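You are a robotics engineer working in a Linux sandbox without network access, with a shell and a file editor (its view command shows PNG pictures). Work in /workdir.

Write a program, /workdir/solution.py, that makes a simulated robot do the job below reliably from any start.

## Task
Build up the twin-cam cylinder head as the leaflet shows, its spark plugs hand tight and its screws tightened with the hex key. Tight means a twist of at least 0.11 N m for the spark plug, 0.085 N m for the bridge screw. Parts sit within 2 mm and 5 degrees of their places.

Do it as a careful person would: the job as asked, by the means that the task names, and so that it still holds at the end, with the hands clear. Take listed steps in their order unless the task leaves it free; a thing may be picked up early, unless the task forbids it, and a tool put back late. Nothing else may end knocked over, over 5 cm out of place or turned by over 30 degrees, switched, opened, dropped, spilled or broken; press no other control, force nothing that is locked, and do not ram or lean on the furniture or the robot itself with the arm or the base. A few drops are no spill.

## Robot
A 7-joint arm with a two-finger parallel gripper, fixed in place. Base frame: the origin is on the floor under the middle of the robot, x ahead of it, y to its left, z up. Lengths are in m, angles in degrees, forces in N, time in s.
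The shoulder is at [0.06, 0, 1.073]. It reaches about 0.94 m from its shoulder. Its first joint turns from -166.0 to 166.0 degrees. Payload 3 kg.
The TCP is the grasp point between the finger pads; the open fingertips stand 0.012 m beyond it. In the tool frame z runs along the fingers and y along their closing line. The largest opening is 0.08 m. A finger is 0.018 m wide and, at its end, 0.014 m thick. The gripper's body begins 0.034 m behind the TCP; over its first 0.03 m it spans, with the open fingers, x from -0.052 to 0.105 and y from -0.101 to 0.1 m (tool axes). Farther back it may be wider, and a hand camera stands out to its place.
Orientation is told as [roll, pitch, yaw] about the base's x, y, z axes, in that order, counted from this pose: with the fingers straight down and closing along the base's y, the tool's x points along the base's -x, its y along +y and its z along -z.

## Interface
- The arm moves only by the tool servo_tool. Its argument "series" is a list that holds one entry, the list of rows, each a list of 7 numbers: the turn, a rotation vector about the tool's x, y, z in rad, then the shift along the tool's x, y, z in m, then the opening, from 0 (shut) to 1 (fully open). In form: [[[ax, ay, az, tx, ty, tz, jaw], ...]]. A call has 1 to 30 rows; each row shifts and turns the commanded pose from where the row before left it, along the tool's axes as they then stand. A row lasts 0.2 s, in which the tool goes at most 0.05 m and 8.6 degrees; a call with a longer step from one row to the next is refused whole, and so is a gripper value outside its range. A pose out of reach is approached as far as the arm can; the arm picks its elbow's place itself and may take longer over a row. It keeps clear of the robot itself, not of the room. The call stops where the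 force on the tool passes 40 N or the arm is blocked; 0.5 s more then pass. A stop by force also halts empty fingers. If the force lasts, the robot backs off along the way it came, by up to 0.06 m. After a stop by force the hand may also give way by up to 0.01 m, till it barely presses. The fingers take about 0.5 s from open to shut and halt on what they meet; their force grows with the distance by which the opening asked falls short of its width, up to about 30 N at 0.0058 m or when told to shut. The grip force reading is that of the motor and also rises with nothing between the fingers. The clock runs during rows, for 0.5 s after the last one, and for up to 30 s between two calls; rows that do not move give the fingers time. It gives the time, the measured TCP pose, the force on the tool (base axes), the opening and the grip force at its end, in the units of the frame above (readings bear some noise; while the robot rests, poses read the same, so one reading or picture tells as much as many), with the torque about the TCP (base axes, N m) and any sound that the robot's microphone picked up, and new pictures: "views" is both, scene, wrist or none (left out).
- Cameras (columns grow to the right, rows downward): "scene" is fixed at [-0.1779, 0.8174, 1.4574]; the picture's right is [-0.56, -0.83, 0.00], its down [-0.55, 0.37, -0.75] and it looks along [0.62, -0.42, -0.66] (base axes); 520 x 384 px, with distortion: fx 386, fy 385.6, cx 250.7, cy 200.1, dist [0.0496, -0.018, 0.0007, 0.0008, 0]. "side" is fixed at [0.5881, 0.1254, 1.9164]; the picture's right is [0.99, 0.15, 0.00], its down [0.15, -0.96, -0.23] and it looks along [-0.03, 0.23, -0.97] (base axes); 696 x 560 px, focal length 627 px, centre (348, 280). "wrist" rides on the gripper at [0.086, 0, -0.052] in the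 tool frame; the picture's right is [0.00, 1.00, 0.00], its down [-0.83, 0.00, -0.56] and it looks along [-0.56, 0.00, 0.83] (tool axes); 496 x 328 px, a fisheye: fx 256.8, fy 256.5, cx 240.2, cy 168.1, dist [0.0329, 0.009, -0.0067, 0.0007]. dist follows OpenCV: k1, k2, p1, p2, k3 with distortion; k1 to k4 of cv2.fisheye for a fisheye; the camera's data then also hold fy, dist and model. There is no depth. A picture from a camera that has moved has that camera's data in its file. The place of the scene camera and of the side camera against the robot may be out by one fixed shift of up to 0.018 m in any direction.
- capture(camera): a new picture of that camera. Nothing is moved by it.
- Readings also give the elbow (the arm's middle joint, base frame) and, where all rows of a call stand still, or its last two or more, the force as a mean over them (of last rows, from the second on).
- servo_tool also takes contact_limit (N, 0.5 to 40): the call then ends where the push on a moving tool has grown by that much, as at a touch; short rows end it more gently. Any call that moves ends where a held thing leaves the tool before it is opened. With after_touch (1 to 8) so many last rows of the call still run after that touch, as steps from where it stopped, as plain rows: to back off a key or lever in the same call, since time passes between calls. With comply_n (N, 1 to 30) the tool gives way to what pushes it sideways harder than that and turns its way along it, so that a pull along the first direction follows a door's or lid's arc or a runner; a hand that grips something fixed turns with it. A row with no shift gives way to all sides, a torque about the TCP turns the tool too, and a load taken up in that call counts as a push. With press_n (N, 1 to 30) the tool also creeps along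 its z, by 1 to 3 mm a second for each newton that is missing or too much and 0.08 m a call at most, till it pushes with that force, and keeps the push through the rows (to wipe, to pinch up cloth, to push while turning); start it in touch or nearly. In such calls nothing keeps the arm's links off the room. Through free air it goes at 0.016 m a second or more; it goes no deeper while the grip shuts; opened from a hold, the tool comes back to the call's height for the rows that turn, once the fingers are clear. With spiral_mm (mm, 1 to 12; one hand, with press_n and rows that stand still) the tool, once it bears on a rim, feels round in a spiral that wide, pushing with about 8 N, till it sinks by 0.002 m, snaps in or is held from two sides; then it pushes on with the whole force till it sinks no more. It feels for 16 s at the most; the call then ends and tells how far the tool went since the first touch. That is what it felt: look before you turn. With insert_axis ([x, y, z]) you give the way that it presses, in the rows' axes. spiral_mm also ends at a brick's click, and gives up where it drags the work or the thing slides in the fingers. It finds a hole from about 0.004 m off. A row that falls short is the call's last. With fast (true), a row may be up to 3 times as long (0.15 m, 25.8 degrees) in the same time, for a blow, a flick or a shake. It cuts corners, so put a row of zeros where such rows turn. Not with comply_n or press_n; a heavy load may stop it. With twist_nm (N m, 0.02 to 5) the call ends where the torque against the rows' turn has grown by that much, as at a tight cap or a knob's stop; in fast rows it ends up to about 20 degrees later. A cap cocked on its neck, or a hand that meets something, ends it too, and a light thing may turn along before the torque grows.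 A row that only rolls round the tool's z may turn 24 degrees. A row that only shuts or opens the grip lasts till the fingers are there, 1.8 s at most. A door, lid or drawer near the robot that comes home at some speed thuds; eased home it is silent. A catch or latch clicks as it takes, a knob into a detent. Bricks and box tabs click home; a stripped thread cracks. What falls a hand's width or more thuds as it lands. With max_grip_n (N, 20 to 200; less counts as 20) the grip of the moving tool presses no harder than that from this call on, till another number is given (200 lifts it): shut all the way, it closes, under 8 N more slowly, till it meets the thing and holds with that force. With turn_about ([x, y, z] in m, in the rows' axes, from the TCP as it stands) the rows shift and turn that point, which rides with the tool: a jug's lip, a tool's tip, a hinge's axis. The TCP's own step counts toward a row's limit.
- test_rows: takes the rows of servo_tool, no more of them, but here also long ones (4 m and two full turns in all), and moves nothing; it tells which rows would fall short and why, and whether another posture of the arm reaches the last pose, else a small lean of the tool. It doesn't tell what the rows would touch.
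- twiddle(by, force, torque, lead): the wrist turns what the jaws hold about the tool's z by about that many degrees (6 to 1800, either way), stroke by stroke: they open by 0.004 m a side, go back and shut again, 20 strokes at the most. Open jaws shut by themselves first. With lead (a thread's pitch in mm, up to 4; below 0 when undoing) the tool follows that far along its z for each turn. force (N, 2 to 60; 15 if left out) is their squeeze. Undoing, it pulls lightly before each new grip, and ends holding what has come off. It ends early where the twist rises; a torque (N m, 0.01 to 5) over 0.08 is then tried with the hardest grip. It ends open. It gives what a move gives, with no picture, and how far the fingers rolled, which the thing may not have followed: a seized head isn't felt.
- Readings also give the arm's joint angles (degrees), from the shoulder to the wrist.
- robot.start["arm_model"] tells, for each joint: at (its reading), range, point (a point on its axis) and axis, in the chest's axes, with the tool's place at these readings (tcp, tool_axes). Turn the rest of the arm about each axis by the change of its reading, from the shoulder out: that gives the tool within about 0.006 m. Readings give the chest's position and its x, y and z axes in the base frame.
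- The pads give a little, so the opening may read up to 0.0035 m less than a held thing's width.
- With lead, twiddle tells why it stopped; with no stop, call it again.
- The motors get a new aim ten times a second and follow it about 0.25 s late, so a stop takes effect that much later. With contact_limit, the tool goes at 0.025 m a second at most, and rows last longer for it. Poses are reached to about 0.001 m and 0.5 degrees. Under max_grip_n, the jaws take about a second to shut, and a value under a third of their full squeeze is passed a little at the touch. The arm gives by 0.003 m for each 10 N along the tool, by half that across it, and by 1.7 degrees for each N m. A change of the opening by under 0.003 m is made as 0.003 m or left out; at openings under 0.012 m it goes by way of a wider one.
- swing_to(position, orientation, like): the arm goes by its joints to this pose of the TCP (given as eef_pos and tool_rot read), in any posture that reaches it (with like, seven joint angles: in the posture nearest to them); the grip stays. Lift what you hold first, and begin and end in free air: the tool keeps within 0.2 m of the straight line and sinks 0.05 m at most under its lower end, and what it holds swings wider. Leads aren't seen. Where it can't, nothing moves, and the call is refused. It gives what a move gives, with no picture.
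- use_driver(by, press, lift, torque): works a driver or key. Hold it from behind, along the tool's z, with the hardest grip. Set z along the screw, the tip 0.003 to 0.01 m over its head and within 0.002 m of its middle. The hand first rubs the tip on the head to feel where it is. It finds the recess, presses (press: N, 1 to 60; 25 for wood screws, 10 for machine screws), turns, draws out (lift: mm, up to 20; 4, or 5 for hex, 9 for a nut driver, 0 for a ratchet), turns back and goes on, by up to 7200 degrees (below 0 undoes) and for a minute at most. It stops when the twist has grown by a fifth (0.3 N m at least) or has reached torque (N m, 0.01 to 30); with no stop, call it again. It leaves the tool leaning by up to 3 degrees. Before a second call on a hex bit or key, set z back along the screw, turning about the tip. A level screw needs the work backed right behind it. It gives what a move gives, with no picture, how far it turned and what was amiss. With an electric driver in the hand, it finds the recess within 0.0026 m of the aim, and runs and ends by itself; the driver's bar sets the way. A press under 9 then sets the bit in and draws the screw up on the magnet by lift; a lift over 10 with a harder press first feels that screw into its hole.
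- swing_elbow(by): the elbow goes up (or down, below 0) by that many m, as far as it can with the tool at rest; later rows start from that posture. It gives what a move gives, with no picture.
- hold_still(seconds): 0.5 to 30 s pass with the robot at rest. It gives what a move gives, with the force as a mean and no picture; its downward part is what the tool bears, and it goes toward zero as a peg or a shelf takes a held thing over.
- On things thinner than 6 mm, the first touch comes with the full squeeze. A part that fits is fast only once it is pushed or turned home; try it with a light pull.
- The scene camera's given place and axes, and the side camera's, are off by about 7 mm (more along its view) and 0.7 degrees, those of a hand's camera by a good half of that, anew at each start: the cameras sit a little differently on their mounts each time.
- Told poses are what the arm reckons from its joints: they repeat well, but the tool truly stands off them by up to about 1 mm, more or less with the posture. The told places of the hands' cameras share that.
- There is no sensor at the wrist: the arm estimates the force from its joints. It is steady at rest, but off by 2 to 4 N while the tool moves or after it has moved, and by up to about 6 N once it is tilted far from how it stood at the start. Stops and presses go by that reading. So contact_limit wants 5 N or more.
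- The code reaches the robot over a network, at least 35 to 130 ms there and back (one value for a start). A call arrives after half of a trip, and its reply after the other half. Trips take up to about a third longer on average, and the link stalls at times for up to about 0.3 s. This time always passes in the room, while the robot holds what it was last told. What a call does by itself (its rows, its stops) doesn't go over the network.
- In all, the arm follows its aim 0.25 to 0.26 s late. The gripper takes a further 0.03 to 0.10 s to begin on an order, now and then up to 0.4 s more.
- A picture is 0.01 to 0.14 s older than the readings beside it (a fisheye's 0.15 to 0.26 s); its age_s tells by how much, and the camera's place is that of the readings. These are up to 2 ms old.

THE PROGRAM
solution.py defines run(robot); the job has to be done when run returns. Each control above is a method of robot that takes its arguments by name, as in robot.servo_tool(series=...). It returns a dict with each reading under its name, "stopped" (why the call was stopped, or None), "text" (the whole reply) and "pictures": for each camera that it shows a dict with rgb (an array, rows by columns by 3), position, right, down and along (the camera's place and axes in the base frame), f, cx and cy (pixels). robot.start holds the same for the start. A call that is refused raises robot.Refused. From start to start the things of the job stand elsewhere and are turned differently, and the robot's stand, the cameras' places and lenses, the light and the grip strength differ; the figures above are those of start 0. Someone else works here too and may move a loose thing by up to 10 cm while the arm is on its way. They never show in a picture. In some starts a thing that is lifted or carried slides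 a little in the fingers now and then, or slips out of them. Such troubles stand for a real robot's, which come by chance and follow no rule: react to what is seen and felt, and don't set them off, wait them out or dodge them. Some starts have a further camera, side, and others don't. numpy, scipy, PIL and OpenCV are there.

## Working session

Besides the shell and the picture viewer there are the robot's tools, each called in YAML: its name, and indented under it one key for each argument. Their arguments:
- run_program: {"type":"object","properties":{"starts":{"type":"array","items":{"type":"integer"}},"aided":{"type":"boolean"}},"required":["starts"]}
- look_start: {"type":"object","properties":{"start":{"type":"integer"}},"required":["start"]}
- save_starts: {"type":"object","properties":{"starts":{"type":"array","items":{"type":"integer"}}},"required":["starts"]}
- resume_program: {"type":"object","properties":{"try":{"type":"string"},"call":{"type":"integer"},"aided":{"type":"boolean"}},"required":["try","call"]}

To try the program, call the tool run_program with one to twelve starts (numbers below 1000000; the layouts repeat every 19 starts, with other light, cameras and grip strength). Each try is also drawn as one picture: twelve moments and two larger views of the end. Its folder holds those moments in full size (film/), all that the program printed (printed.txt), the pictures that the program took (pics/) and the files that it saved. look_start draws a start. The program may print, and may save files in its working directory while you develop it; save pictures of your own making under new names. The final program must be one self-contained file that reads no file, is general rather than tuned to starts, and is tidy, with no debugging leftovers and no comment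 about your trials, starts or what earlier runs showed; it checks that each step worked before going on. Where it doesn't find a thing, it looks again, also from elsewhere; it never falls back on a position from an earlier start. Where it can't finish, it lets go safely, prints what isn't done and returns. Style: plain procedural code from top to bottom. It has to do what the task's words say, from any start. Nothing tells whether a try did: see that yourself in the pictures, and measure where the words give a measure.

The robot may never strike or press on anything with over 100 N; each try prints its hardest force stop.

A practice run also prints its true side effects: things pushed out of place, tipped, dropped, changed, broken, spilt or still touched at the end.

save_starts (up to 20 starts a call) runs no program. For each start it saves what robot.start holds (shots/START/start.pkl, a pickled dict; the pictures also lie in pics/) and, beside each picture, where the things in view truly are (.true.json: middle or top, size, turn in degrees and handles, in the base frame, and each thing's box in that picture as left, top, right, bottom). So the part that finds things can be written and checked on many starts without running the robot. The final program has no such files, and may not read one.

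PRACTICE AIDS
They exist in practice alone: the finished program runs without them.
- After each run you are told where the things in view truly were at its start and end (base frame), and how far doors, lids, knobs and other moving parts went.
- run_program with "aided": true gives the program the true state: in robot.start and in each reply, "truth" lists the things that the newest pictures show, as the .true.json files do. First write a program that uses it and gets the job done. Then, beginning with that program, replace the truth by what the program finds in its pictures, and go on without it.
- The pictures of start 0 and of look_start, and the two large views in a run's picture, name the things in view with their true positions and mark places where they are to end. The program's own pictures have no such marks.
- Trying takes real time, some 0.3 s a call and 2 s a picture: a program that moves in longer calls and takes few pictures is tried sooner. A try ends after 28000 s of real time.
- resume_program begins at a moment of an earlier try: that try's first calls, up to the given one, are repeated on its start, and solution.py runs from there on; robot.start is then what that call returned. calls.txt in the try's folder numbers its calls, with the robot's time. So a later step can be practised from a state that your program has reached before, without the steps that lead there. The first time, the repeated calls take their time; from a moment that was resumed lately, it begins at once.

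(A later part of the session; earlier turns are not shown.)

View /workdir/runs/040_start220/film.png

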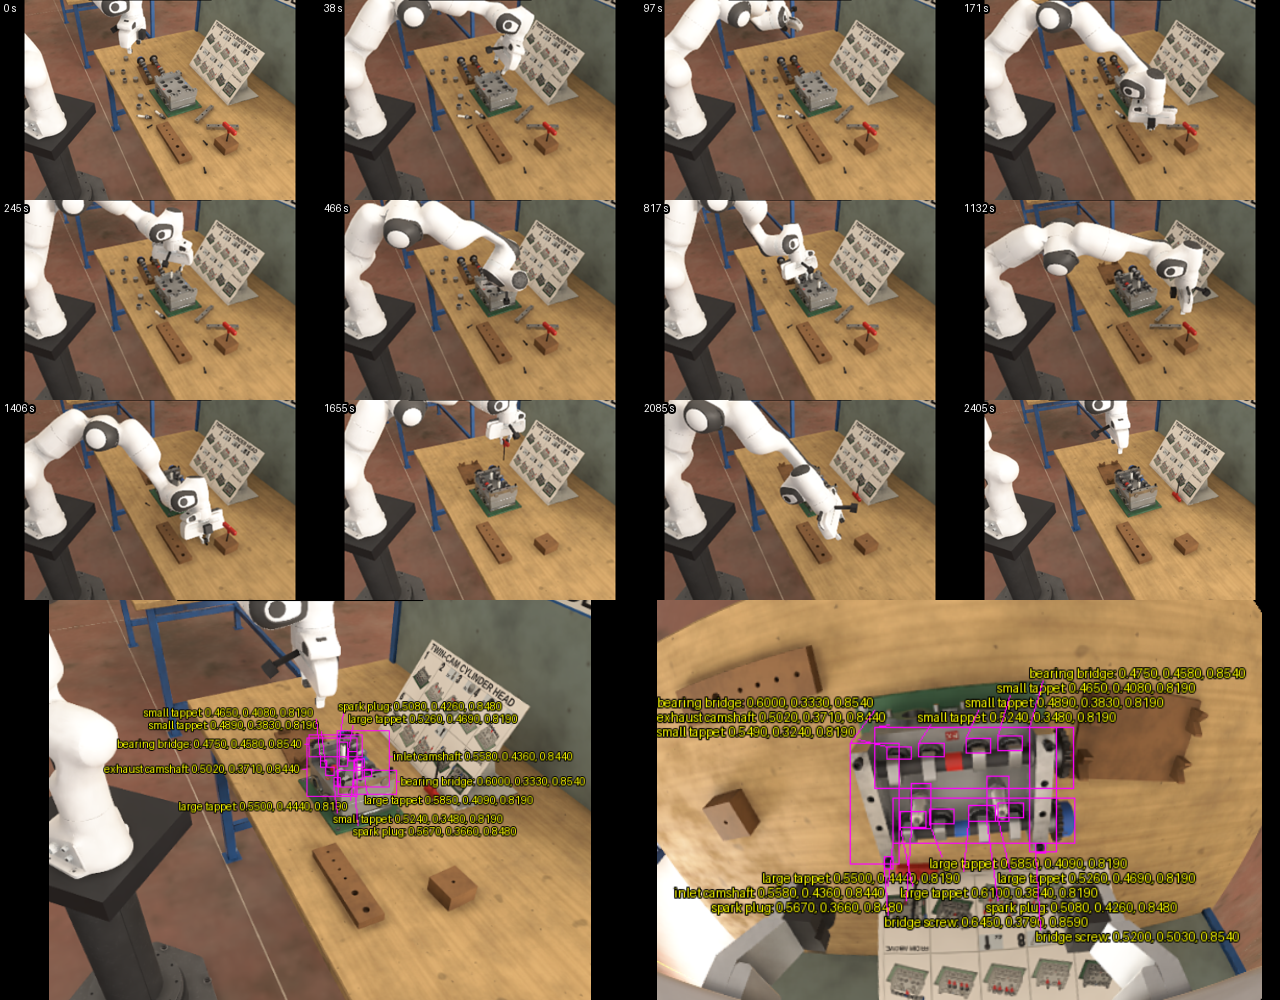

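View /workdir/runs/040_start219/film.png

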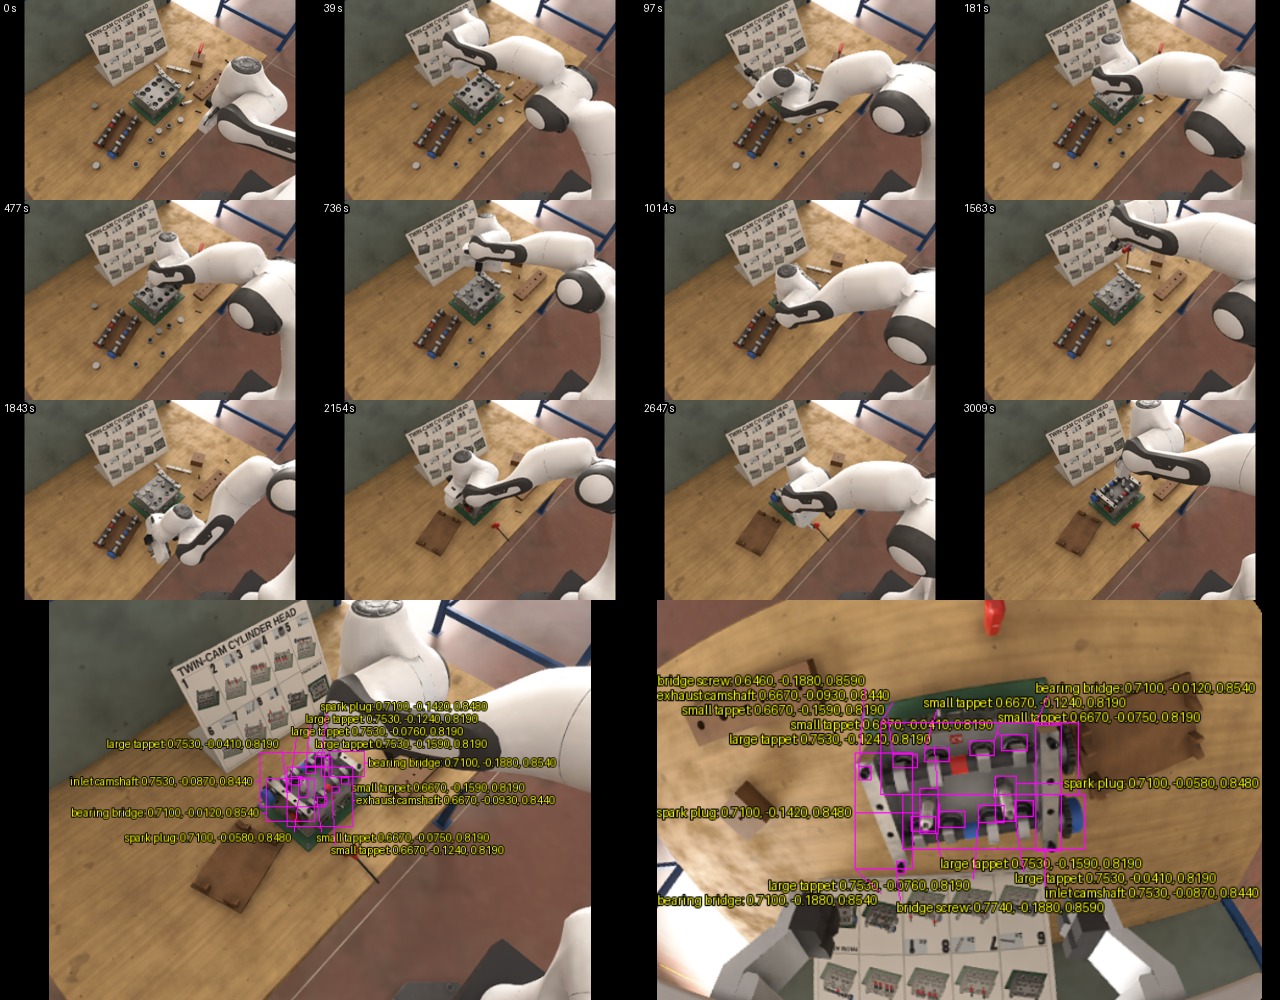

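```bash
cd /workdir; grep -h -B3 -A1 "force.*pass\|stopped.*force [^c]" runs/040_start215/all.txt | cut -c1-330 | head -30; echo; grep -h -B3 -A1 "stopped.*force [^c]" runs/040_start222/all.txt | cut -c1-330 | head; echo; for s in 212 214 216 221; do grep -h "stopped.*force [^c]" runs/040_start$s/all.txt | cut -c1-330; done
```

```text
876 servo_tool 2551.9 <95.1 -70.5 71.7|-0.63 0.53 -0.57> rot [  0.1  55.  -84.4] F [0.  0.1 4.4] T [-0.92, -0.2, 0.0] open 8.7 g 29.0 J [ 34   9   1 143  97  46  34] {'contact_limit': 6} 9 stopped in row 4: force changed by as much as was asked; the commanded pose now lies on the row's line, as far along as the tool got
877 servo_tool 2552.9 <94.9 -70.5 71.7|-0.62 0.53 -0.58> rot [ -0.6  54.8 -85.5] F [-0.5  1.2  4.4] T [-0.72, -0.11, -0.15] open 8.7 g 28.3 J [ 34   9   1 143  97  46  35] {'contact_limit': 6} 7 stopped in row 2: force changed by as much as was asked; the commanded pose now lies on the row's line, as far along as the tool got
878 servo_tool 2566.2 <94.3 -73.9 54.5|-0.63 0.53 -0.57> rot [  0.9  55.1 -83.8] F [0.6 0.6 3.5] T [-0.81, 0.07, 0.1] open 8.5 g 29.1 J [ 34  12   1 143  99  46  31] {'press_n': 10, 'insert_axis': [-0.8171448983333173, 0.006036274772557637, 0.5764007100227257], 'spiral_mm': 4} 8 the tool went since the first touch: [-0.003, -0.0
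879 servo_tool 2567.1 <94.5 -74.2 54.1|-0.63 0.53 -0.57> rot [  1.1  54.9 -83.4] F [-0.9  0.6  1.6] T [-0.72, -0.04, -0.18] open 20.6 g 0.1 J [ 34  12   1 143  99  46  31] {} 3 stopped in row 2: force passed its limit at 85 N (the readings are from after the stop); the commanded pose is now the measured one
880 servo_tool 2568.3 <94.6 -74.7 94.0|-0.62 0.53 -0.57> rot [  1.3  54.9 -83.3] F [-0.3  0.9  1. ] T [-0.94, 0.04, -0.36] open 16.7 g 0.0 J [ 34   5   2 145  95  45  37] {} 3 

635 servo_tool 1897.8 <92.7 171.9 63.5|0.00 0.00 -1.00> rot [   0.1    0.1 -142.1] F [ 0.5  3.2 -1.6] T [-0.41, -0.04, 0.0] open 17.2 g 37.8 J [  29   40    5   89   -4   52 -183] {'views': 'wrist'} 2 
636 servo_tool 1907.5 <93.7 2.2 157.3|0.16 0.53 -0.83> rot [   0.    33.9 -151.5] F [-1.8  3.9 -2. ] T [-0.38, -0.29, -0.24] open 17.2 g 37.3 J [  23    0    5  149   -2   -3 -178] {} 9 
637 servo_tool 1908.6 <87.9 5.1 155.6|0.15 0.54 -0.83> rot [  -0.4   33.8 -151.3] F [-4.1 11.9 -2.8] T [-0.78, -0.37, -0.58] open 17.2 g 37.9 J [  24    1    6  148    1   -3 -181] {'views': 'wrist'} 2 
638 servo_tool 1910.5 <69.3 2.3 156.3|0.12 0.54 -0.83> rot [  -0.9   33.8 -149.2] F [11.4 -7.3 -4.5] T [0.65, 0.76, 0.1] open 17.2 g 37.7 J [  33    0   -1  150    3   -3 -182] {} 8 stopped in row 3: force passed its limit at 81 N (the readings are from after the stop); the commanded pose is now the measured one
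639 servo_tool 1913.1 <-36.7 19.8 259.3|0.07 0.52 -0.85> rot [   3.9   31.5 -134.8] F [ 0.8  0.4 -0.8] T [-0.14, -0.02, 0.02] open 16.2 g 38.4 J [  44  -13   -2  144   -9   18 -174] {} 3 

139 twiddle 607.7 <41.8 -0.7 47.6|-0.01 0.01 -1.00> rot [ 0.  -0.9 34.6] F [0.2 1.1 1.2] T [-0.25, -0.01, -0.03] open 11.8 g 23.2 J [ -1  25  -3 117   3  38 -41] {'by': 1800, 'force': 15, 'torque': 0.2, 'lead': 1.25}  stopped: force passed its limit at 40 N (the readings are from after the stop); the commanded pose is now the me
300 servo_tool 940.6 <24.2 -44.1 13.9|0.00 0.18 -0.98> rot [   0.1   10.5 -134.7] F [-1.8  1.   2. ] T [-0.01, -0.24, 0.03] open 25.2 g 24.8 J [  11   39   40  114  -49   32 -141] {'press_n': 10, 'insert_axis': [-0.18223552548905808, -0.0034322001346138026, 0.9832489172391511], 'spiral_mm': 4} 8 the tool went since the first tou
263 servo_tool 896.5 <61.2 42.6 15.4|-0.49 0.00 -0.87> rot [  0.1  29.6 -90.2] F [-2.1 -1.  -0.4] T [0.15, -0.08, -0.18] open 28.6 g 35.1 J [  7  13   6 142  60  32  49] {'press_n': 10, 'insert_axis': [-0.4939418665814989, -0.001517554164470164, 0.8694936051905974], 'spiral_mm': 4} 8 stopped in row 3: force passed its limit at 4
411 servo_tool 1255.7 <155.0 -22.8 -49.4|-0.23 0.11 -0.97> rot [  0.  -15.   64.4] F [-1.3 -2.4  0.6] T [0.05, -0.04, -0.03] open 0.0 g 0.1 J [   7   18    6  151   81   10 -132] {'contact_limit': 6} 14 stopped in row 14: force passed its limit at 40 N (the readings are from after the stop); the commanded pose is now the measure
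77 twiddle 314.9 <-42.0 0.3 47.1|-0.00 0.01 -1.00> rot [ 0.1 -0.4 57.5] F [-1.7 -0.5  0.9] T [-0.07, -0.07, 0.01] open 15.8 g 1.4 J [ 44  27  -1 113   1  40 -15] {'by': 1800, 'force': 15, 'torque': 0.2, 'lead': 1.25}  stopped: force passed its limit at 40 N (the readings are from after the stop); the commanded pose is now the me
```

```bash
cd /workdir; W=170 dev/lg 040_start215 595 1040 'forget\|recover\|refit\|look_round\|best_pick -> {cost=inf' | head -90; echo; W=170 dev/lg 040_start222 470 910 'forget\|recover\|refit\|look_round\|best_pick -> {cost=inf' | head -70
```

```text
 598 1686 lower -> 0.0008049 <-330.6 -132.8 -64.5|-0.31 -0.54 -0.78> off [-0.6 0.6 0.8]
 599 1688 grasp -> None grip(use 0 w 10) n2 open 8.5
 600 1688 insert <-77.7 67.7 59.5|-0.66 -0.24 -0.71> 0.0108
 602 1695 gauge -> 0 cam602 held-nominal [-0.8 0. 0.5]
 607 1702 lower -> 0.01071 <-76.5 68.3 70.0|-0.67 -0.24 -0.71> off [ 0.4 0. 10.7]
 608 1711 * servo_tool <-71.9 68.8 61.9|-0.67 -0.24 -0.70> the tool went since the first touch: [0.0032, -0.0033, -0.0077] | heard: thud | stopped in row 8: the held thin
 608 1711 PRINT Trying again: the screw has slipped out of the fingers
 609 1713 find_again screw<-83.2 64.7 -97.3|0 0 1>
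 615 1730 FOUND screw<-143.5 126.5 -79.5|-0.99 -0.08 0.10> 
 615 1730 search -> None missing ['screw']
 623 1754 search -> None missing ['screw']
 631 1772 search -> None missing ['screw']
 637 1794 second_look -> False 
 637 1794 best_pick -> {cost=5.17 thing=screw<-143.5 126.5 -79.5|-0.99 -0.08 0.10> number=2 tool=<-171.9 124.1 -65.3|0.63 0.05 -0.78> way=} 
 637 1794 approach screw<-143.5 126.5 -79.5|-0.99 -0.08 0.10> <-171.9 124.1 -65.3|0.63 0.05 -0.78> 0.017 
 642 1804 lower -> 0.0003017 <-171.5 123.7 -65.0|0.63 0.05 -0.78> off [ 0.3 -0.2 0.3]
 643 1806 grasp -> None grip(use 0 w 10) n2 open 8.7
 644 1806 insert <-79.6 71.0 59.5|-0.54 -0.45 -0.71> 0.0108
 646 1812 gauge -> 0 cam646 held-nominal [-0.5 0. 0.2]
 651 1820 lower -> 0.0002735 <-79.3 71.5 59.6|-0.54 -0.46 -0.71> off [0. 0.2 0.3]
 654 1824 sits -> False 
 660 1841 second_look -> True 
 660 1841 install screw <88.0 -64.0 20.7|0 0 1> 0.009 0.0108
 666 1859 second_look -> False 
 666 1859 plan_drag -> {cost=inf} 
 666 1859 rake screw ..
 666 1859 plan_stroke -> {gain=0.003} 
 666 1859 plan_stroke -> {gain=0.003} 
 666 1859 plan_stroke -> {gain=0.003} 
 666 1859 plan_stroke -> {gain=0.003} 
 666 1859 find_again screw<87.7 -83.7 -72.2|-0.97 -0.19 0.15>
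 672 1906 FOUND screw<87.7 -84.4 -73.2|-0.98 -0.14 0.12> 
 672 1906 search -> None missing ['screw']
 680 1927 search -> None missing ['screw']
 680 1927 PRINT Trying again: the screw lies where neither the hand nor the key gets at it
 687 1952 second_look -> False 
 687 1952 plan_drag -> {cost=inf} 
 687 1952 rake screw ..
 687 1952 plan_stroke -> {gain=0.003} 
 687 1952 plan_stroke -> {gain=0.003} 
 687 1952 plan_stroke -> {gain=0.003} 
 687 1952 plan_stroke -> {gain=0.003} 
 687 1952 find_again screw<87.7 -84.4 -73.2|-0.98 -0.14 0.12>
 693 2002 FOUND screw<88.2 -84.2 -70.8|-0.99 -0.14 0.05> 
 693 2002 search -> None missing ['screw']
 701 2019 search -> None missing ['screw']
 701 2019 PRINT Trying again: the screw lies where neither the hand nor the key gets at it
 708 2044 second_look -> False 
 708 2044 plan_drag -> {cost=inf} 
 708 2044 rake screw ..
 708 2044 plan_stroke -> {gain=0.6008 thing=screw<88.2 -84.2 -70.8|-0.99 -0.14 0.05> tools=[<50.8 -82.4 32.0|0 0 -1> <94.1 -107.4 32.0|0 0 -1>] step=<74.3 -626.0 -820.9|0
 708 2044 best_pick -> {cost=0.09139 thing=key<357.1 -34.2 30.5|0 0.02 1> number=0 tool=<357.1 -34.1 33.5|0 -0.02 -1> way=} 
 708 2044 approach key<357.1 -34.2 30.5|0 0.02 1> <357.1 -34.1 33.5|0 -0.02 -1> 0.0235 
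 713 2083 lower -> 0.0007574 <358.0 -34.5 34.4|0 -0.02 -1> off [-0.4 -0.6 0.8]
 714 2085 grasp -> None grip(use 0 w 16) n0 open 16.8
 717 2091 gauge -> 0.0008591 cam717 held-nominal [ 0.4 -0.1 -0.5]
 717 2091 plan_stroke -> {gain=0.6008 thing=screw<88.2 -84.2 -70.8|-0.99 -0.14 0.05> tools=[<50.4 -82.3 31.5|0.01 -0.01 -1> <93.7 -107.3 31.5|0.01 -0.01 -1>] step=<74.3 -
 719 2111 lower -> 0.0009524 <51.0 -81.7 32.5|0.02 0 -1> off [0.9 0.1 1. ]
 721 2114 find_again screw<114.7 -99.6 -70.8|-0.99 -0.14 0.05>
 727 2132 FOUND screw<98.9 -105.1 -79.4|-0.85 -0.52 0.10> 
 727 2132 search -> None missing ['screw']
 735 2155 search -> None missing ['screw']
 735 2155 best_pick -> {cost=16.97 thing=screw<98.9 -105.1 -79.4|-0.85 -0.52 0.10> number=623 tool=<81.1 -121.0 -67.3|0.04 0.26 -0.97> way=} 
 735 2155 put_aside
 735 2155 stow <240.0 -146.3 32.1|0 0 -1>
 735 2155 insert <240.0 -146.3 32.1|0 0 -1> 0.011 block<274.7 -146.3 -82.0|0 0 1>
 737 2166 gauge -> 0.000132 cam737 held-nominal [ 0.6 -0.2 -0.8]
 744 2176 lower -> 0.001728 <239.5 -144.8 33.1|0.01 0.01 -1> off [0.8 0.2 1.7]
 752 2197 best_pick -> {cost=18.47 thing=screw<98.9 -105.1 -79.4|-0.85 -0.52 0.10> number=623 tool=<81.1 -121.0 -67.3|0.04 0.26 -0.97> way=} 
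 752 2197 approach screw<98.9 -105.1 -79.4|-0.85 -0.52 0.10> <81.1 -121.0 -67.3|0.04 0.26 -0.97> 0.03 
 754 2216 approach -> False 
 754 2216 best_pick -> {cost=18.95 thing=screw<99.5 -102.5 -79.4|-0.84 -0.53 0.10> number=623 tool=<82.0 -118.7 -67.3|0.03 0.26 -0.97> way=} 
 754 2216 approach screw<99.5 -102.5 -79.4|-0.84 -0.53 0.10> <82.0 -118.7 -67.3|0.03 0.26 -0.97> 0.03 
 759 2240 lower -> 0.001347 <81.8 -119.5 -65.9|0.03 0.25 -0.97> off [-0.5 -0.1 1.3]
 760 2241 grasp -> None grip(use 1 w 23) n623 open 8.8
 763 2252 lower -> 0.001133 <-327.1 -140.6 -65.6|-0.16 -0.20 -0.97> off [-0.1 0.1 1.1]
 765 2254 find_again screw<-350.8 -145.4 -79.1|0.99 0 0.10>
 772 2276 FOUND screw<-344.4 -158.7 -79.2|0.67 0.73 0.10> 
 772 2276 search -> None missing ['screw']
 777 2298 * servo_tool <-511.9 -225.7 323.0|0.29 0.08 -0.95> out of reach, approached as far as the arm can: row 8 (row 8: the arm would meet the robot's body; short by 0
 779 2304 * swing_to <-395.3 -82.9 258.1|-0.39 0.39 -0.83> 
 783 2310 search -> None missing ['screw']
 783 2310 best_pick -> {cost=4.895 thing=screw<-344.4 -158.7 -79.2|0.67 0.73 0.10> number=2 tool=<-325.1 -137.6 -65.3|-0.42 -0.46 -0.78> way=} 
 783 2310 approach screw<-344.4 -158.7 -79.2|0.67 0.73 0.10> <-325.1 -137.6 -65.3|-0.42 -0.46 -0.78> 0.017 
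 786 2327 approach -> False 
 786 2327 best_pick -> {cost=4.895 thing=screw<-342.3 -158.8 -79.2|0.68 0.73 0.10> number=2 tool=<-322.9 -137.9 -65.3|-0.43 -0.46 -0.78> way=} 
 786 2327 approach screw<-342.3 -158.8 -79.2|0.68 0.73 0.10> <-322.9 -137.9 -65.3|-0.43 -0.46 -0.78> 0.017 
 791 2335 lower -> 0.0002058 <-323.2 -137.9 -65.1|-0.42 -0.47 -0.78> off [-0. -0. 0.2]
 792 2336 grasp -> None grip(use 0 w 10) n2 open 8.7
 793 2337 insert <93.5 -73.5 59.5|-0.35 0.61 -0.71> 0.0108

 477 1419 search -> None missing ['screw']
 477 1419 best_pick -> {cost=2.895 thing=screw<-294.2 112.9 -79.5|0.87 0.48 0.10> number=2 tool=<-269.1 126.6 -65.3|-0.55 -0.30 -0.78> way=} 
 477 1419 approach screw<-294.2 112.9 -79.5|0.87 0.48 0.10> <-269.1 126.6 -65.3|-0.55 -0.30 -0.78> 0.017 
 483 1441 lower -> 0.0006029 <-269.1 126.4 -64.7|-0.55 -0.31 -0.78> off [-0.2 -0.1 0.6]
 484 1442 grasp -> None grip(use 0 w 10) n2 open 8.6
 485 1443 insert <-77.7 -67.7 59.5|-0.66 0.24 -0.71> 0.0108
 486 1446 * servo_tool <-186.7 54.5 104.1|-0.62 -0.16 -0.77> heard: thud | stopped in row 12: the held thing left the tool; the commanded pose is now the measured one
 486 1446 PRINT Trying again: the screw has slipped out of the fingers
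 487 1448 find_again screw<-203.3 37.2 -89.2|0.35 0.81 0.47>
 494 1470 FOUND screw<-253.9 97.6 -79.4|-0.95 0.31 0.10> 
 494 1470 search -> None missing ['screw']
 503 1497 search -> None missing ['screw']
 509 1518 second_look -> False 
 509 1518 best_pick -> {cost=2.913 thing=screw<-253.9 97.6 -79.4|-0.95 0.31 0.10> number=2 tool=<-281.1 106.4 -65.3|0.60 -0.19 -0.78> way=} 
 509 1518 approach screw<-253.9 97.6 -79.4|-0.95 0.31 0.10> <-281.1 106.4 -65.3|0.60 -0.19 -0.78> 0.017 
 514 1530 lower -> 0.0001009 <-281.0 105.5 -65.2|0.60 -0.19 -0.78> off [-0.6 -0.7 0.1]
 515 1531 grasp -> None grip(use 0 w 10) n2 open 8.6
 516 1532 insert <-79.6 -71.0 59.5|-0.54 0.45 -0.71> 0.0108
 518 1538 gauge -> 0 cam518 held-nominal [-0.2 0. -0.2]
 523 1547 lower -> 0.0007441 <-79.9 -71.0 60.0|-0.54 0.46 -0.70> off [-0.2 0.4 0.7]
 526 1551 sits -> False 
 532 1569 second_look -> True 
 532 1569 install screw <-88.0 64.0 20.7|0 0 1> 0.009 0.0108
 538 1585 second_look -> False 
 538 1585 best_pick -> {cost=21.3 thing=screw<-1.9 87.3 -79.3|-0.38 0.92 0.10> number=368 tool=<-12.1 114.4 -66.2|0.03 -0.59 -0.81> way=} 
 538 1585 approach screw<-1.9 87.3 -79.3|-0.38 0.92 0.10> <-12.1 114.4 -66.2|0.03 -0.59 -0.81> 0.02 
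 543 1612 lower -> -0.0001236 <-11.3 114.4 -66.3|0.05 -0.59 -0.81> off [ 0.4 -0.3 -0.1]
 544 1613 grasp -> None grip(use 1 w 13) n368 open 8.6
 547 1621 lower -> 7.589e-05 <-293.3 120.9 -65.6|0.55 -0.20 -0.81> off [-0. -0.3 0.1]
 549 1623 find_again screw<-264.4 119.9 -78.7|-0.99 0 0.11>
 555 1641 FOUND screw<-263.3 111.1 -79.4|-0.94 0.33 0.10> 
 555 1641 search -> None missing ['screw']
 563 1666 FOUND screw<-298.6 116.8 -79.3|0.99 0.03 0.10> 
 563 1666 best_pick -> {cost=11 thing=screw<-263.3 111.1 -79.4|-0.94 0.33 0.10> number=10 tool=<-287.3 119.6 -66.1|-0.41 0.15 -0.90> way=} 
 563 1666 approach screw<-263.3 111.1 -79.4|-0.94 0.33 0.10> <-287.3 119.6 -66.1|-0.41 0.15 -0.90> 0.017 
 568 1695 lower -> -0.0001558 <-287.4 119.5 -66.3|-0.41 0.15 -0.90> off [ 0.3 -0.4 -0.2]
 569 1696 grasp -> None grip(use 1 w 10) n10 open 8.6
 572 1704 lower -> -0.0003911 <-394.4 -173.7 -66.0|-0.22 -0.38 -0.90> off [ 0.5 -0.4 -0.4]
 574 1707 find_again screw<-382.0 -152.1 -79.4|-0.49 -0.86 0.11>
 580 1725 FOUND screw<-381.7 -150.7 -79.4|-0.50 -0.86 0.10> 
 580 1725 best_pick -> {cost=2.895 thing=screw<-381.7 -150.7 -79.4|-0.50 -0.86 0.10> number=2 tool=<-396.1 -175.4 -65.3|0.32 0.54 -0.78> way=} 
 580 1725 approach screw<-381.7 -150.7 -79.4|-0.50 -0.86 0.10> <-396.1 -175.4 -65.3|0.32 0.54 -0.78> 0.017 
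 585 1736 lower -> 0.0005107 <-396.6 -175.8 -64.8|0.32 0.54 -0.78> off [-0.3 0.2 0.5]
 586 1737 grasp -> None grip(use 0 w 10) n2 open 8.6
 587 1738 insert <-82.5 73.5 59.5|-0.35 -0.61 -0.71> 0.0108
 589 1745 gauge -> 0 cam589 held-nominal [-0.1 0. 0.7]
 592 1750 lower -> 0.0001837 <-81.8 74.5 60.1|-0.35 -0.61 -0.71> off [0.6 0.1 0.2]
 595 1754 sits -> True 
 595 1754 install screw <88.0 -64.0 20.7|0 0 1> 0.009 0.0108
 595 1754 best_pick -> {cost=5.783 thing=screw<-298.6 116.8 -79.3|0.99 0.03 0.10> number=4 tool=<-270.4 117.5 -65.2|-0.48 -0.01 -0.87> way=} 
 595 1754 approach screw<-298.6 116.8 -79.3|0.99 0.03 0.10> <-270.4 117.5 -65.2|-0.48 -0.01 -0.87> 0.017 
 598 1765 find_again screw<-298.6 116.8 -79.3|0.99 0.03 0.10>
 605 1786 search -> None missing ['screw']
 613 1803 search -> None missing ['screw']
 613 1803 approach -> False 
 613 1803 plan_drag -> {cost=inf} 
 613 1803 rake screw ..
 613 1803 plan_stroke -> {gain=0.2551 thing=screw<-15.6 121.5 -81.5|0.37 -0.91 0.19> tools=[<-17.0 101.3 22.3|0 0 -1> <15.9 120.3 22.3|0 0 -1>] step=<-70.2 -543.1 -821.5|
 613 1803 best_pick -> {cost=0.03821 thing=key<393.7 -24.4 30.2|-0.01 0.01 1> number=0 tool=<393.7 -24.4 33.2|0.01 -0.01 -1> way=} 
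 613 1803 approach key<393.7 -24.4 30.2|-0.01 0.01 1> <393.7 -24.4 33.2|0.01 -0.01 -1> 0.0235 
 619 1846 lower -> 0.0003826 <393.5 -24.6 33.7|0 0 -1> off [ 0.3 -0.3 0.4]
 620 1847 grasp -> None grip(use 0 w 16) n0 open 16.8
 623 1854 gauge -> 0.0007854 cam623 held-nominal [ 0.9 0. -1.1]
 623 1854 plan_stroke -> {gain=0.255 thing=screw<-15.6 121.5 -81.5|0.37 -0.91 0.19> tools=[<-17.5 100.5 21.1|0 0.01 -1> <15.4 119.5 21.1|0 0.01 -1>] step=<-70.2 -543.1 -8
 627 1874 lower -> 0.002734 <-17.5 100.4 23.9|0 0 -1> off [-0. -0.1 2.7]
 629 1880 find_again screw<14.2 138.8 -81.5|0.37 -0.91 0.19>
 635 1898 search -> None missing ['screw']
 640 1914 * swing_to <-73.6 -1.0 257.7|-0.01 0.56 -0.83> 
 646 1923 search -> None missing ['screw']
 646 1923 take_stock [[-0.17 0.27 ..] [-0.02 0.35 [0.42 0.25 -0.25 -0.42]] [0.12 0.27 ..]]
```

```bash
cd /workdir; ls; wc -l src/*; ls runs | tail -30
```

```text
__pycache__
dev
pics
runs
shots
solution.py
src
start0
   155 src/10_geometry.py
   144 src/20_arm.py
   100 src/30_edges.py
   185 src/35_shapes.py
   136 src/40_head.py
    56 src/45_find_head.py
   305 src/50_survey.py
   292 src/60_plan.py
   133 src/65_move.py
   351 src/70_handle.py
   221 src/75_drag.py
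   310 src/80_job.py
  2388 total
033_start98
034_start200
034_start201
034_start202
034_start203
034_start204
034_start205
034_start206
034_start207
034_start208
034_start209
034_start210
034_start211
035_start209
036_start209
037_start208
038_start208
039_start208
040_start212
040_start213
040_start214
040_start215
040_start216
040_start217
040_start218
040_start219
040_start220
040_start221
040_start222
040_start223
```

```bash
cd /workdir; cat src/10_geometry* src/20_arm* src/30_edges*
```

```text
"""Builds up the twin-cam cylinder head: plugs, tappets, camshafts, bridges, screws.

Lengths are in m and angles in degrees; a pose is a 4 x 4 matrix in the base frame.
"""
from itertools import product

import cv2
import numpy as np
from scipy.ndimage import gaussian_filter1d, maximum_filter1d, minimum_filter1d, uniform_filter1d
from scipy.optimize import least_squares
from scipy.spatial import ConvexHull
from scipy.spatial.transform import Rotation

X, Y, Z = np.eye(3)
SHOULDER = np.array([0.06, 0.0, 1.073])
STRETCH = 0.716                 # from the shoulder to the wrist, with the elbow nearly straight

arm = {}        # the robot, its newest readings and its kinematics
room = {}       # the camera's mount, the head's pose, the bench's height
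things = []     # what has been found: kind, pose, and whether it is fitted


class Trouble(Exception):
    """A step did not work out, and may be tried again."""


class Lost(Exception):
    """The job cannot be finished."""


# ---------------------------------------------------------------- poses

def unit(v):
    v = np.asarray(v, float)
    return v / (np.linalg.norm(v, axis=-1, keepdims=True) + 1e-12)


def frame(rotation=np.eye(3), place=(0, 0, 0)):
    pose = np.eye(4)
    pose[:3, :3], pose[:3, 3] = rotation, place
    return pose


def shift(*place):
    return frame(place=np.ravel(place))


def turn(axis, degrees):
    return frame(Rotation.from_rotvec(unit(axis) * np.radians(degrees)).as_matrix())


def nudge(x):
    """The pose of a shift x[:3] and a rotation vector x[3:6] (rad)."""
    return frame(Rotation.from_rotvec(x[3:6]).as_matrix(), x[:3])


def inverse(pose):
    return np.linalg.inv(pose)


def apply(pose, points):
    return np.asarray(points, float) @ pose[:3, :3].T + pose[:3, 3]


def angle(a, b):
    return np.degrees(np.arccos(np.clip((unit(a) * unit(b)).sum(-1), -1, 1)))


def heading(v):
    return np.degrees(np.arctan2(v[1], v[0]))


def wrap(degrees):
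    return (degrees + 180) % 360 - 180


def azimuth(place):
    return heading(place - SHOULDER)


def radius(place):
    return np.linalg.norm((place - SHOULDER)[..., :2], axis=-1)


def apart(a, b):
    """How far two poses differ: m and degrees."""
    d = inverse(a) @ b
    return np.linalg.norm(d[:3, 3]), np.degrees(Rotation.from_matrix(d[:3, :3]).magnitude())


def swing(a, b):
    """The shortest turn that takes direction a to direction b."""
    across = np.cross(a, b)
    return turn(across if np.linalg.norm(across) > 1e-9 else X, angle(a, b))


DOWN = turn(Y, 180)     # the tool with its fingers straight down


def posture(place, spin, lean=0.0):
    """A tool pose: spun from the radial direction, its fingers leaning outward."""
    return shift(place) @ turn(Z, azimuth(place)) @ turn(Y, -lean) @ turn(Z, spin) @ DOWN


# ---------------------------------------------------------------- cameras

def camera(picture):
    axes = np.array([picture['right'], picture['down'], picture['along']], float).T
    return dict(rgb=picture['rgb'].astype(np.float32),
                pose=frame(Rotation.from_matrix(axes).as_matrix(), picture['position']),
                focal=np.array([picture['f'], picture.get('fy', picture['f'])]),
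                centre=np.array([picture['cx'], picture['cy']]),
                dist=np.array(picture.get('dist', np.zeros(5)), float),
                fisheye=picture.get('model') == 'fisheye')


def project(cam, points):
    q = apply(inverse(cam['pose']), points)
    k, r = cam['dist'], np.hypot(q[..., 0], q[..., 1]) + 1e-12
    if cam['fisheye']:
        t = np.minimum(np.arctan2(r, q[..., 2]), 1.45)
        bent = t * (1 + k[0] * t ** 2 + k[1] * t ** 4 + k[2] * t ** 6 + k[3] * t ** 8)
    else:
        t = np.minimum(r / np.maximum(q[..., 2], 1e-6), 1.5)
        bent = t * (1 + k[0] * t ** 2 + k[1] * t ** 4)
    return cam['centre'] + cam['focal'] * q[..., :2] * (bent / r)[..., None]


def rays(cam, pixels):
    u = (np.asarray(pixels, float) - cam['centre']) / cam['focal']
    k, bent = cam['dist'], np.linalg.norm(u, axis=-1) + 1e-12
    t = bent
    for _ in range(8):
        higher = k[2] * t ** 6 + k[3] * t ** 8 if cam['fisheye'] else 0
        t = bent / (1 + k[0] * t ** 2 + k[1] * t ** 4 + higher)
    t = t if cam['fisheye'] else np.arctan(t)
    local = np.concatenate([u * (np.sin(t) / bent)[..., None], np.cos(t)[..., None]], -1)
    return local @ cam['pose'][:3, :3].T


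def on_level(cam, pixels, z):
    way, eye = rays(cam, pixels), cam['pose'][:3, 3]
    return eye + way * ((z - eye[2]) / np.minimum(way[..., 2], -1e-3))[..., None]


def sample(image, pixels):
    """The image's values at these pixels; zero outside it."""
    flat = pixels.reshape(int(np.prod(pixels.shape[:-2])), pixels.shape[-2], 2).astype(np.float32)
    values = cv2.remap(image, flat[..., 0], flat[..., 1], cv2.INTER_LINEAR) if flat.size else np.zeros(0)
    return values.reshape(pixels.shape[:-1] + image.shape[2:])


def grid(half_x, half_y, step):
    x, y = np.meshgrid(np.arange(-half_x, half_x + step / 2, step), np.arange(-half_y, half_y + step / 2, step))
    return np.stack([x, y, 0 * x], -1)


# ---------------------------------------------------------------- the arm

def call(name, **arguments):
    """Use one of the robot's controls and keep its readings."""
    try:
        reply = getattr(arm['robot'], name)(**arguments)
    except arm['robot'].Refused as refusal:
        raise Trouble(refusal)
    take_readings(reply)
    return reply


def take_readings(reply):
    if 'eef_pos' in reply:
        rotation = Rotation.from_euler('xyz', reply['tool_rot'], degrees=True).as_matrix()
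        arm.update(pose=frame(rotation, reply['eef_pos']) @ DOWN, opening=reply['opening'],
                   force=np.array(reply['wrist_force']), joints=np.array(reply['joint angles']))


def chain(joints):
    """Tool poses, joint axes and joint points for rows of joint angles."""
    model = arm['model']
    rotation, offset = np.tile(np.eye(3), (len(joints), 1, 1)), np.tile(arm['chest'], (len(joints), 1))
    axes, points = [], []
    for j in range(7):
        axes.append(rotation @ unit(model['axis'][j]))
        points.append(rotation @ np.array(model['point'][j]) + offset)
        step = Rotation.from_rotvec(axes[j] * np.radians(joints[:, j:j + 1] - model['at'][j])).as_matrix()
        rotation = step @ rotation
        offset = np.einsum('nij,nj->ni', step, offset - points[j]) + points[j]
    poses = np.tile(np.eye(4), (len(joints), 1, 1))
    poses[:, :3, :3] = rotation @ Rotation.from_matrix(np.array(model['tool_axes']).T).as_matrix()
    poses[:, :3, 3] = rotation @ np.array(model['tcp']) + offset
    return poses, np.stack(axes, 1), np.stack(points, 1)


def spin_of(pose):
    """The tool's turn about its own axis, counted from the radial direction, within the last joint's range."""
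    upright = swing(pose[:3, 2], -Z) @ pose
    return wrap(heading(-upright[:3, 0]) - azimuth(pose[:3, 3]) - 45) + 45


def solve_joints(poses, seeds=None):
    """Joint angles, elbow up, for each tool pose, and whether the pose is reached well inside the joints' ranges."""
    poses = np.array(poses)
    low, high = np.array(arm['model']['range']).T + [[7], [-7]]
    high[3], low[3] = 168, 29
    easy = np.array([[azimuth(p[:3, 3]), 30, 0, 105, 0, 50, -spin_of(p)] for p in poses])
    joints = np.clip(easy if seeds is None else seeds, low, high)
    for n in range(45):
        now, axes, points = chain(joints)
        miss = np.concatenate([poses[:, :3, 3] - now[:, :3, 3], 0.2 * Rotation.from_matrix(
            poses[:, :3, :3] @ now[:, :3, :3].transpose(0, 2, 1)).as_rotvec()], 1)
        slope = np.concatenate([np.cross(axes, now[:, None, :3, 3] - points), 0.2 * axes], 2).transpose(0, 2, 1)
        pull = np.radians(easy - joints) * np.array([0.1, 0, 0.3, 0, 0.05, 0, 0]) * (n < 25 and seeds is None)
        free = np.ones_like(joints)
        for _ in range(2):
            used = slope * free[:, None]
            rest = miss - np.einsum('nij,nj->ni', used, pull)
            gain = np.linalg.solve(used @ used.transpose(0, 2, 1) + 2e-4 * np.eye(6), rest[..., None])
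            step = np.degrees((used.transpose(0, 2, 1) @ gain)[..., 0] + pull * free)
            free = free * ~(((joints <= low) & (step < 0)) | ((joints >= high) & (step > 0)))
        step *= np.minimum(1, 15 / (np.abs(step).max(1, keepdims=True) + 1e-9))
        joints = np.clip(joints + step, low, high)
    return joints, np.linalg.norm(miss, axis=1) < 0.0004


def rows_along(poses, step=0.04, start=None):
    """Rows that take the tool through these poses in straight lines."""
    rows, here = [], arm['pose'] if start is None else start
    for goal in poses:
        spin = Rotation.from_matrix(here[:3, :3].T @ goal[:3, :3]).as_rotvec()
        way = goal[:3, 3] - here[:3, 3]
        n = int(max(1, np.ceil(np.linalg.norm(way) / step), np.ceil(np.degrees(np.linalg.norm(spin)) / 8)))
        for i in range(n):
            axes = here[:3, :3] @ Rotation.from_rotvec(spin * i / n).as_matrix()
            rows.append([*map(float, spin / n), *map(float, axes.T @ way / n), arm['jaw']])
        here = goal
    return rows


def still(n=1):
    return [[0.0] * 6 + [arm['jaw']] for _ in range(n)]


def send(rows, **options):
    for i in range(0, len(rows), 30):
        reply = call('servo_tool', series=[rows[i:i + 30]], **options)
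        if reply['stopped']:
            break
    return reply


def move(*poses, step=0.04):
    """Go through free air in straight lines."""
    for way in (poses, poses[-1:]):
        reply = send(rows_along(way, step))
        off, askew = apart(arm['pose'], poses[-1])
        if reply['stopped'] or off > 0.03:
            break
        if off < 0.004 and askew < 2:
            return
    raise Trouble('the arm did not get there: %s' % reply['stopped'])


def settle(goal, tolerance=0.0004):
    """Come to a pose exactly. The arm ignores very short steps, so it comes in anew from a little above."""
    for _ in range(4):
        off, askew = apart(arm['pose'], goal)
        if off < tolerance and askew < 0.3:
            return
        above = shift(0, 0, 0.004) @ goal
        wide = [above @ turn((1, 1, 1), 1.5)] if askew >= 0.3 else []
        if send(rows_along(wide + [above, goal]) + still())['stopped']:
            raise Trouble('the arm met something')


def set_jaws(opening, **options):
    arm['jaw'] = float(np.clip(opening / 0.08, 0, 1))
    return send(still(3), **options)


def lower(goal, limit=6):
    """Go slowly to a pose, and stop at a touch. Tells how far above that pose the tool ends."""
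    for _ in range(2):
        way = arm['pose'][:3, 3] - goal[:3, 3]
        near = shift(way * min(1, 0.008 / np.linalg.norm(way))) @ goal
        rows = rows_along([near], 0.004) if np.linalg.norm(way) > 0.009 else []
        send(rows + rows_along([goal], 0.0015, near if rows else None), contact_limit=limit)
        short = arm['pose'][2, 3] - goal[2, 3]
        if short < 0.002:
            break
    return short


def push_down(force, rows=None, **options):
    """Press straight down with a force, through some rows or at rest."""
    return send(rows or still(8), press_n=force, insert_axis=(-arm['pose'][2, :3]).tolist(), **options)


def rise(height, way=Z):
    move(shift(height * way) @ arm['pose'], step=0.015)


# ---------------------------------------------------------------- fitting outlines to pictures
# A mark is a row of nine numbers: a point of an outline, the outline's direction there, and the
# change of colour that is to be expected from its left side to its right side.

LIGHTER = np.full(3, 3 ** -0.5)
WARMER = unit([1, 0.2, -1.2])


def line_marks(a, b, change, n):
    a, b = np.array(a, float), np.array(b, float)
    points = a + ((np.arange(n) + 0.5) / n)[:, None] * (b - a)
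    return np.hstack([points, np.tile(unit(b - a), (n, 1)), np.tile(change, (n, 1))])


def ring_marks(centre, r, change, n):
    """Marks round a level circle; the change is from inside to outside."""
    a = np.linspace(0, 2 * np.pi, n, endpoint=False)
    out = np.stack([np.cos(a), np.sin(a), 0 * a], 1)
    return np.hstack([centre + r * out, np.cross(Z, out), np.tile(change, (n, 1))])


def rectangle_marks(centre, half_x, half_y, change, step):
    """Marks round a level rectangle; the change is from inside to outside."""
    corners = centre + np.array([[-1, -1, 0], [1, -1, 0], [1, 1, 0], [-1, 1, 0]]) * [half_x, half_y, 0]
    return np.vstack([line_marks(a, b, change, max(3, int(np.linalg.norm(b - a) / step)))
                      for a, b in zip(corners, np.roll(corners, -1, 0))])


def find_edges(cam, marks, pose, reach):
    """Look across each mark for its edge. Gives the pixels, their normals, which marks show, and which were found."""
    at = project(cam, apply(pose, marks[:, :3]))
    along = unit(project(cam, apply(pose, marks[:, :3] + 1e-4 * marks[:, 3:6])) - at)
    across = np.stack([-along[:, 1], along[:, 0]], 1)
    steps = np.arange(-reach - 2, reach + 2.01, 0.25)
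    profile = sample(cam['rgb'], at[:, None] + steps[None, :, None] * across[:, None])
    slope = 4 * gaussian_filter1d((profile * marks[:, None, 6:]).sum(2), 2.5, axis=1, order=1)[:, 7:-7]
    steps, every = steps[7:-7], np.arange(len(at))
    peaks = (slope[:, 1:-1] >= slope[:, :-2]) & (slope[:, 1:-1] >= slope[:, 2:])
    best = (slope[:, 1:-1] * peaks * np.exp(-0.5 * (steps[1:-1] / reach) ** 2)).argmax(1) + 1
    before, top, after = slope[every, best - 1], slope[every, best], slope[every, best + 1]
    offset = steps[best] + 0.125 * np.clip((before - after) / np.minimum(before - 2 * top + after, -1e-6), -2, 2)
    shows = sample(cam['clear'], at[None])[0] > 0.99
    return at + offset[:, None] * across, across, shows, shows & peaks[every, best - 1] & (top > 4)


def fit_pose(cams, outline, pose, slack, reaches=(6, 4, 2.5, 2), axes=None):
    """Move a pose so that the outline lies on edges in the pictures.

    outline(eye) gives the marks as seen from a point in the thing's own frame. slack tells how far the
    pose may be out: three shifts (m) and three turns (degrees) along the axes, about their origin.
    Gives the pose, and the share of the marks in view that lie on an edge.
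    """
    axes = shift(pose[:3, 3]) if axes is None else axes
    scale = np.concatenate([slack[:3], np.radians(slack[3:])])
    local, x, share = inverse(axes) @ pose, np.zeros(6), 0.0
    for reach in reaches:
        seen, shown = [], 0
        for cam in cams:
            marks = outline(apply(inverse(pose), cam['pose'][:3, 3]))
            pixels, across, shows, found = find_edges(cam, marks, pose, reach)
            seen.append((cam, marks[found, :3], pixels[found], across[found]))
            shown += shows.sum()

        def misses(x):
            moved = axes @ nudge(x * scale) @ local
            return np.concatenate([((project(c, apply(moved, p)) - q) * n).sum(1) for c, p, q, n in seen])

        if len(misses(x)) < 8:
            return pose, 0.0
        for _ in range(5):
            miss = misses(x)
            slope = np.stack([(misses(x + 1e-3 * e) - miss) / 1e-3 for e in np.eye(6)], 1)
            weighted = slope.T / (1 + (miss / (0.25 * reach)) ** 2)
            x = x - np.linalg.solve(weighted @ slope + np.eye(6), weighted @ miss + x)
        pose = axes @ nudge(x * scale) @ local
        share = (np.abs(misses(x)) < 0.9).sum() / max(shown, 1)
    return pose, share


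def edge_strength(cam, marks, poses):
    """For each pose and mark, how plainly the picture shows that edge there, from 0 to 1."""
    at, ahead = (project(cam, points @ poses[:, :3, :3].transpose(0, 2, 1) + poses[:, None, :3, 3])
                 for points in (marks[:, :3], marks[:, :3] + 1e-4 * marks[:, 3:6]))
    across = 1.5 * unit(ahead - at)[..., ::-1] * [-1, 1]
    soft = cv2.GaussianBlur(cam['rgb'], (0, 0), 1)
    change = ((sample(soft, at + across) - sample(soft, at - across)) * marks[:, 6:]).sum(2)
    return np.clip(change / 35, 0, 1) * sample(cam['clear'], at)


def best_shift(cam, marks, pose, reach):
    """The shift in pixels that brings the marks onto the strongest edges."""
    at = project(cam, apply(pose, marks[:, :3]))
    along = unit(project(cam, apply(pose, marks[:, :3] + 1e-4 * marks[:, 3:6])) - at)
    across = 2 * np.stack([-along[:, 1], along[:, 0]], 1)
    soft = cv2.GaussianBlur(cam['rgb'], (0, 0), 1.2)
    shifts = grid(reach, reach, 1)[..., :2].reshape(-1, 1, 2)
    change = ((sample(soft, at + across + shifts) - sample(soft, at - across + shifts)) * marks[:, 6:]).sum(2)
    return shifts[(np.clip(change, -50, 50) * sample(cam['clear'], at + shifts)).sum(1).argmax(), 0]
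```

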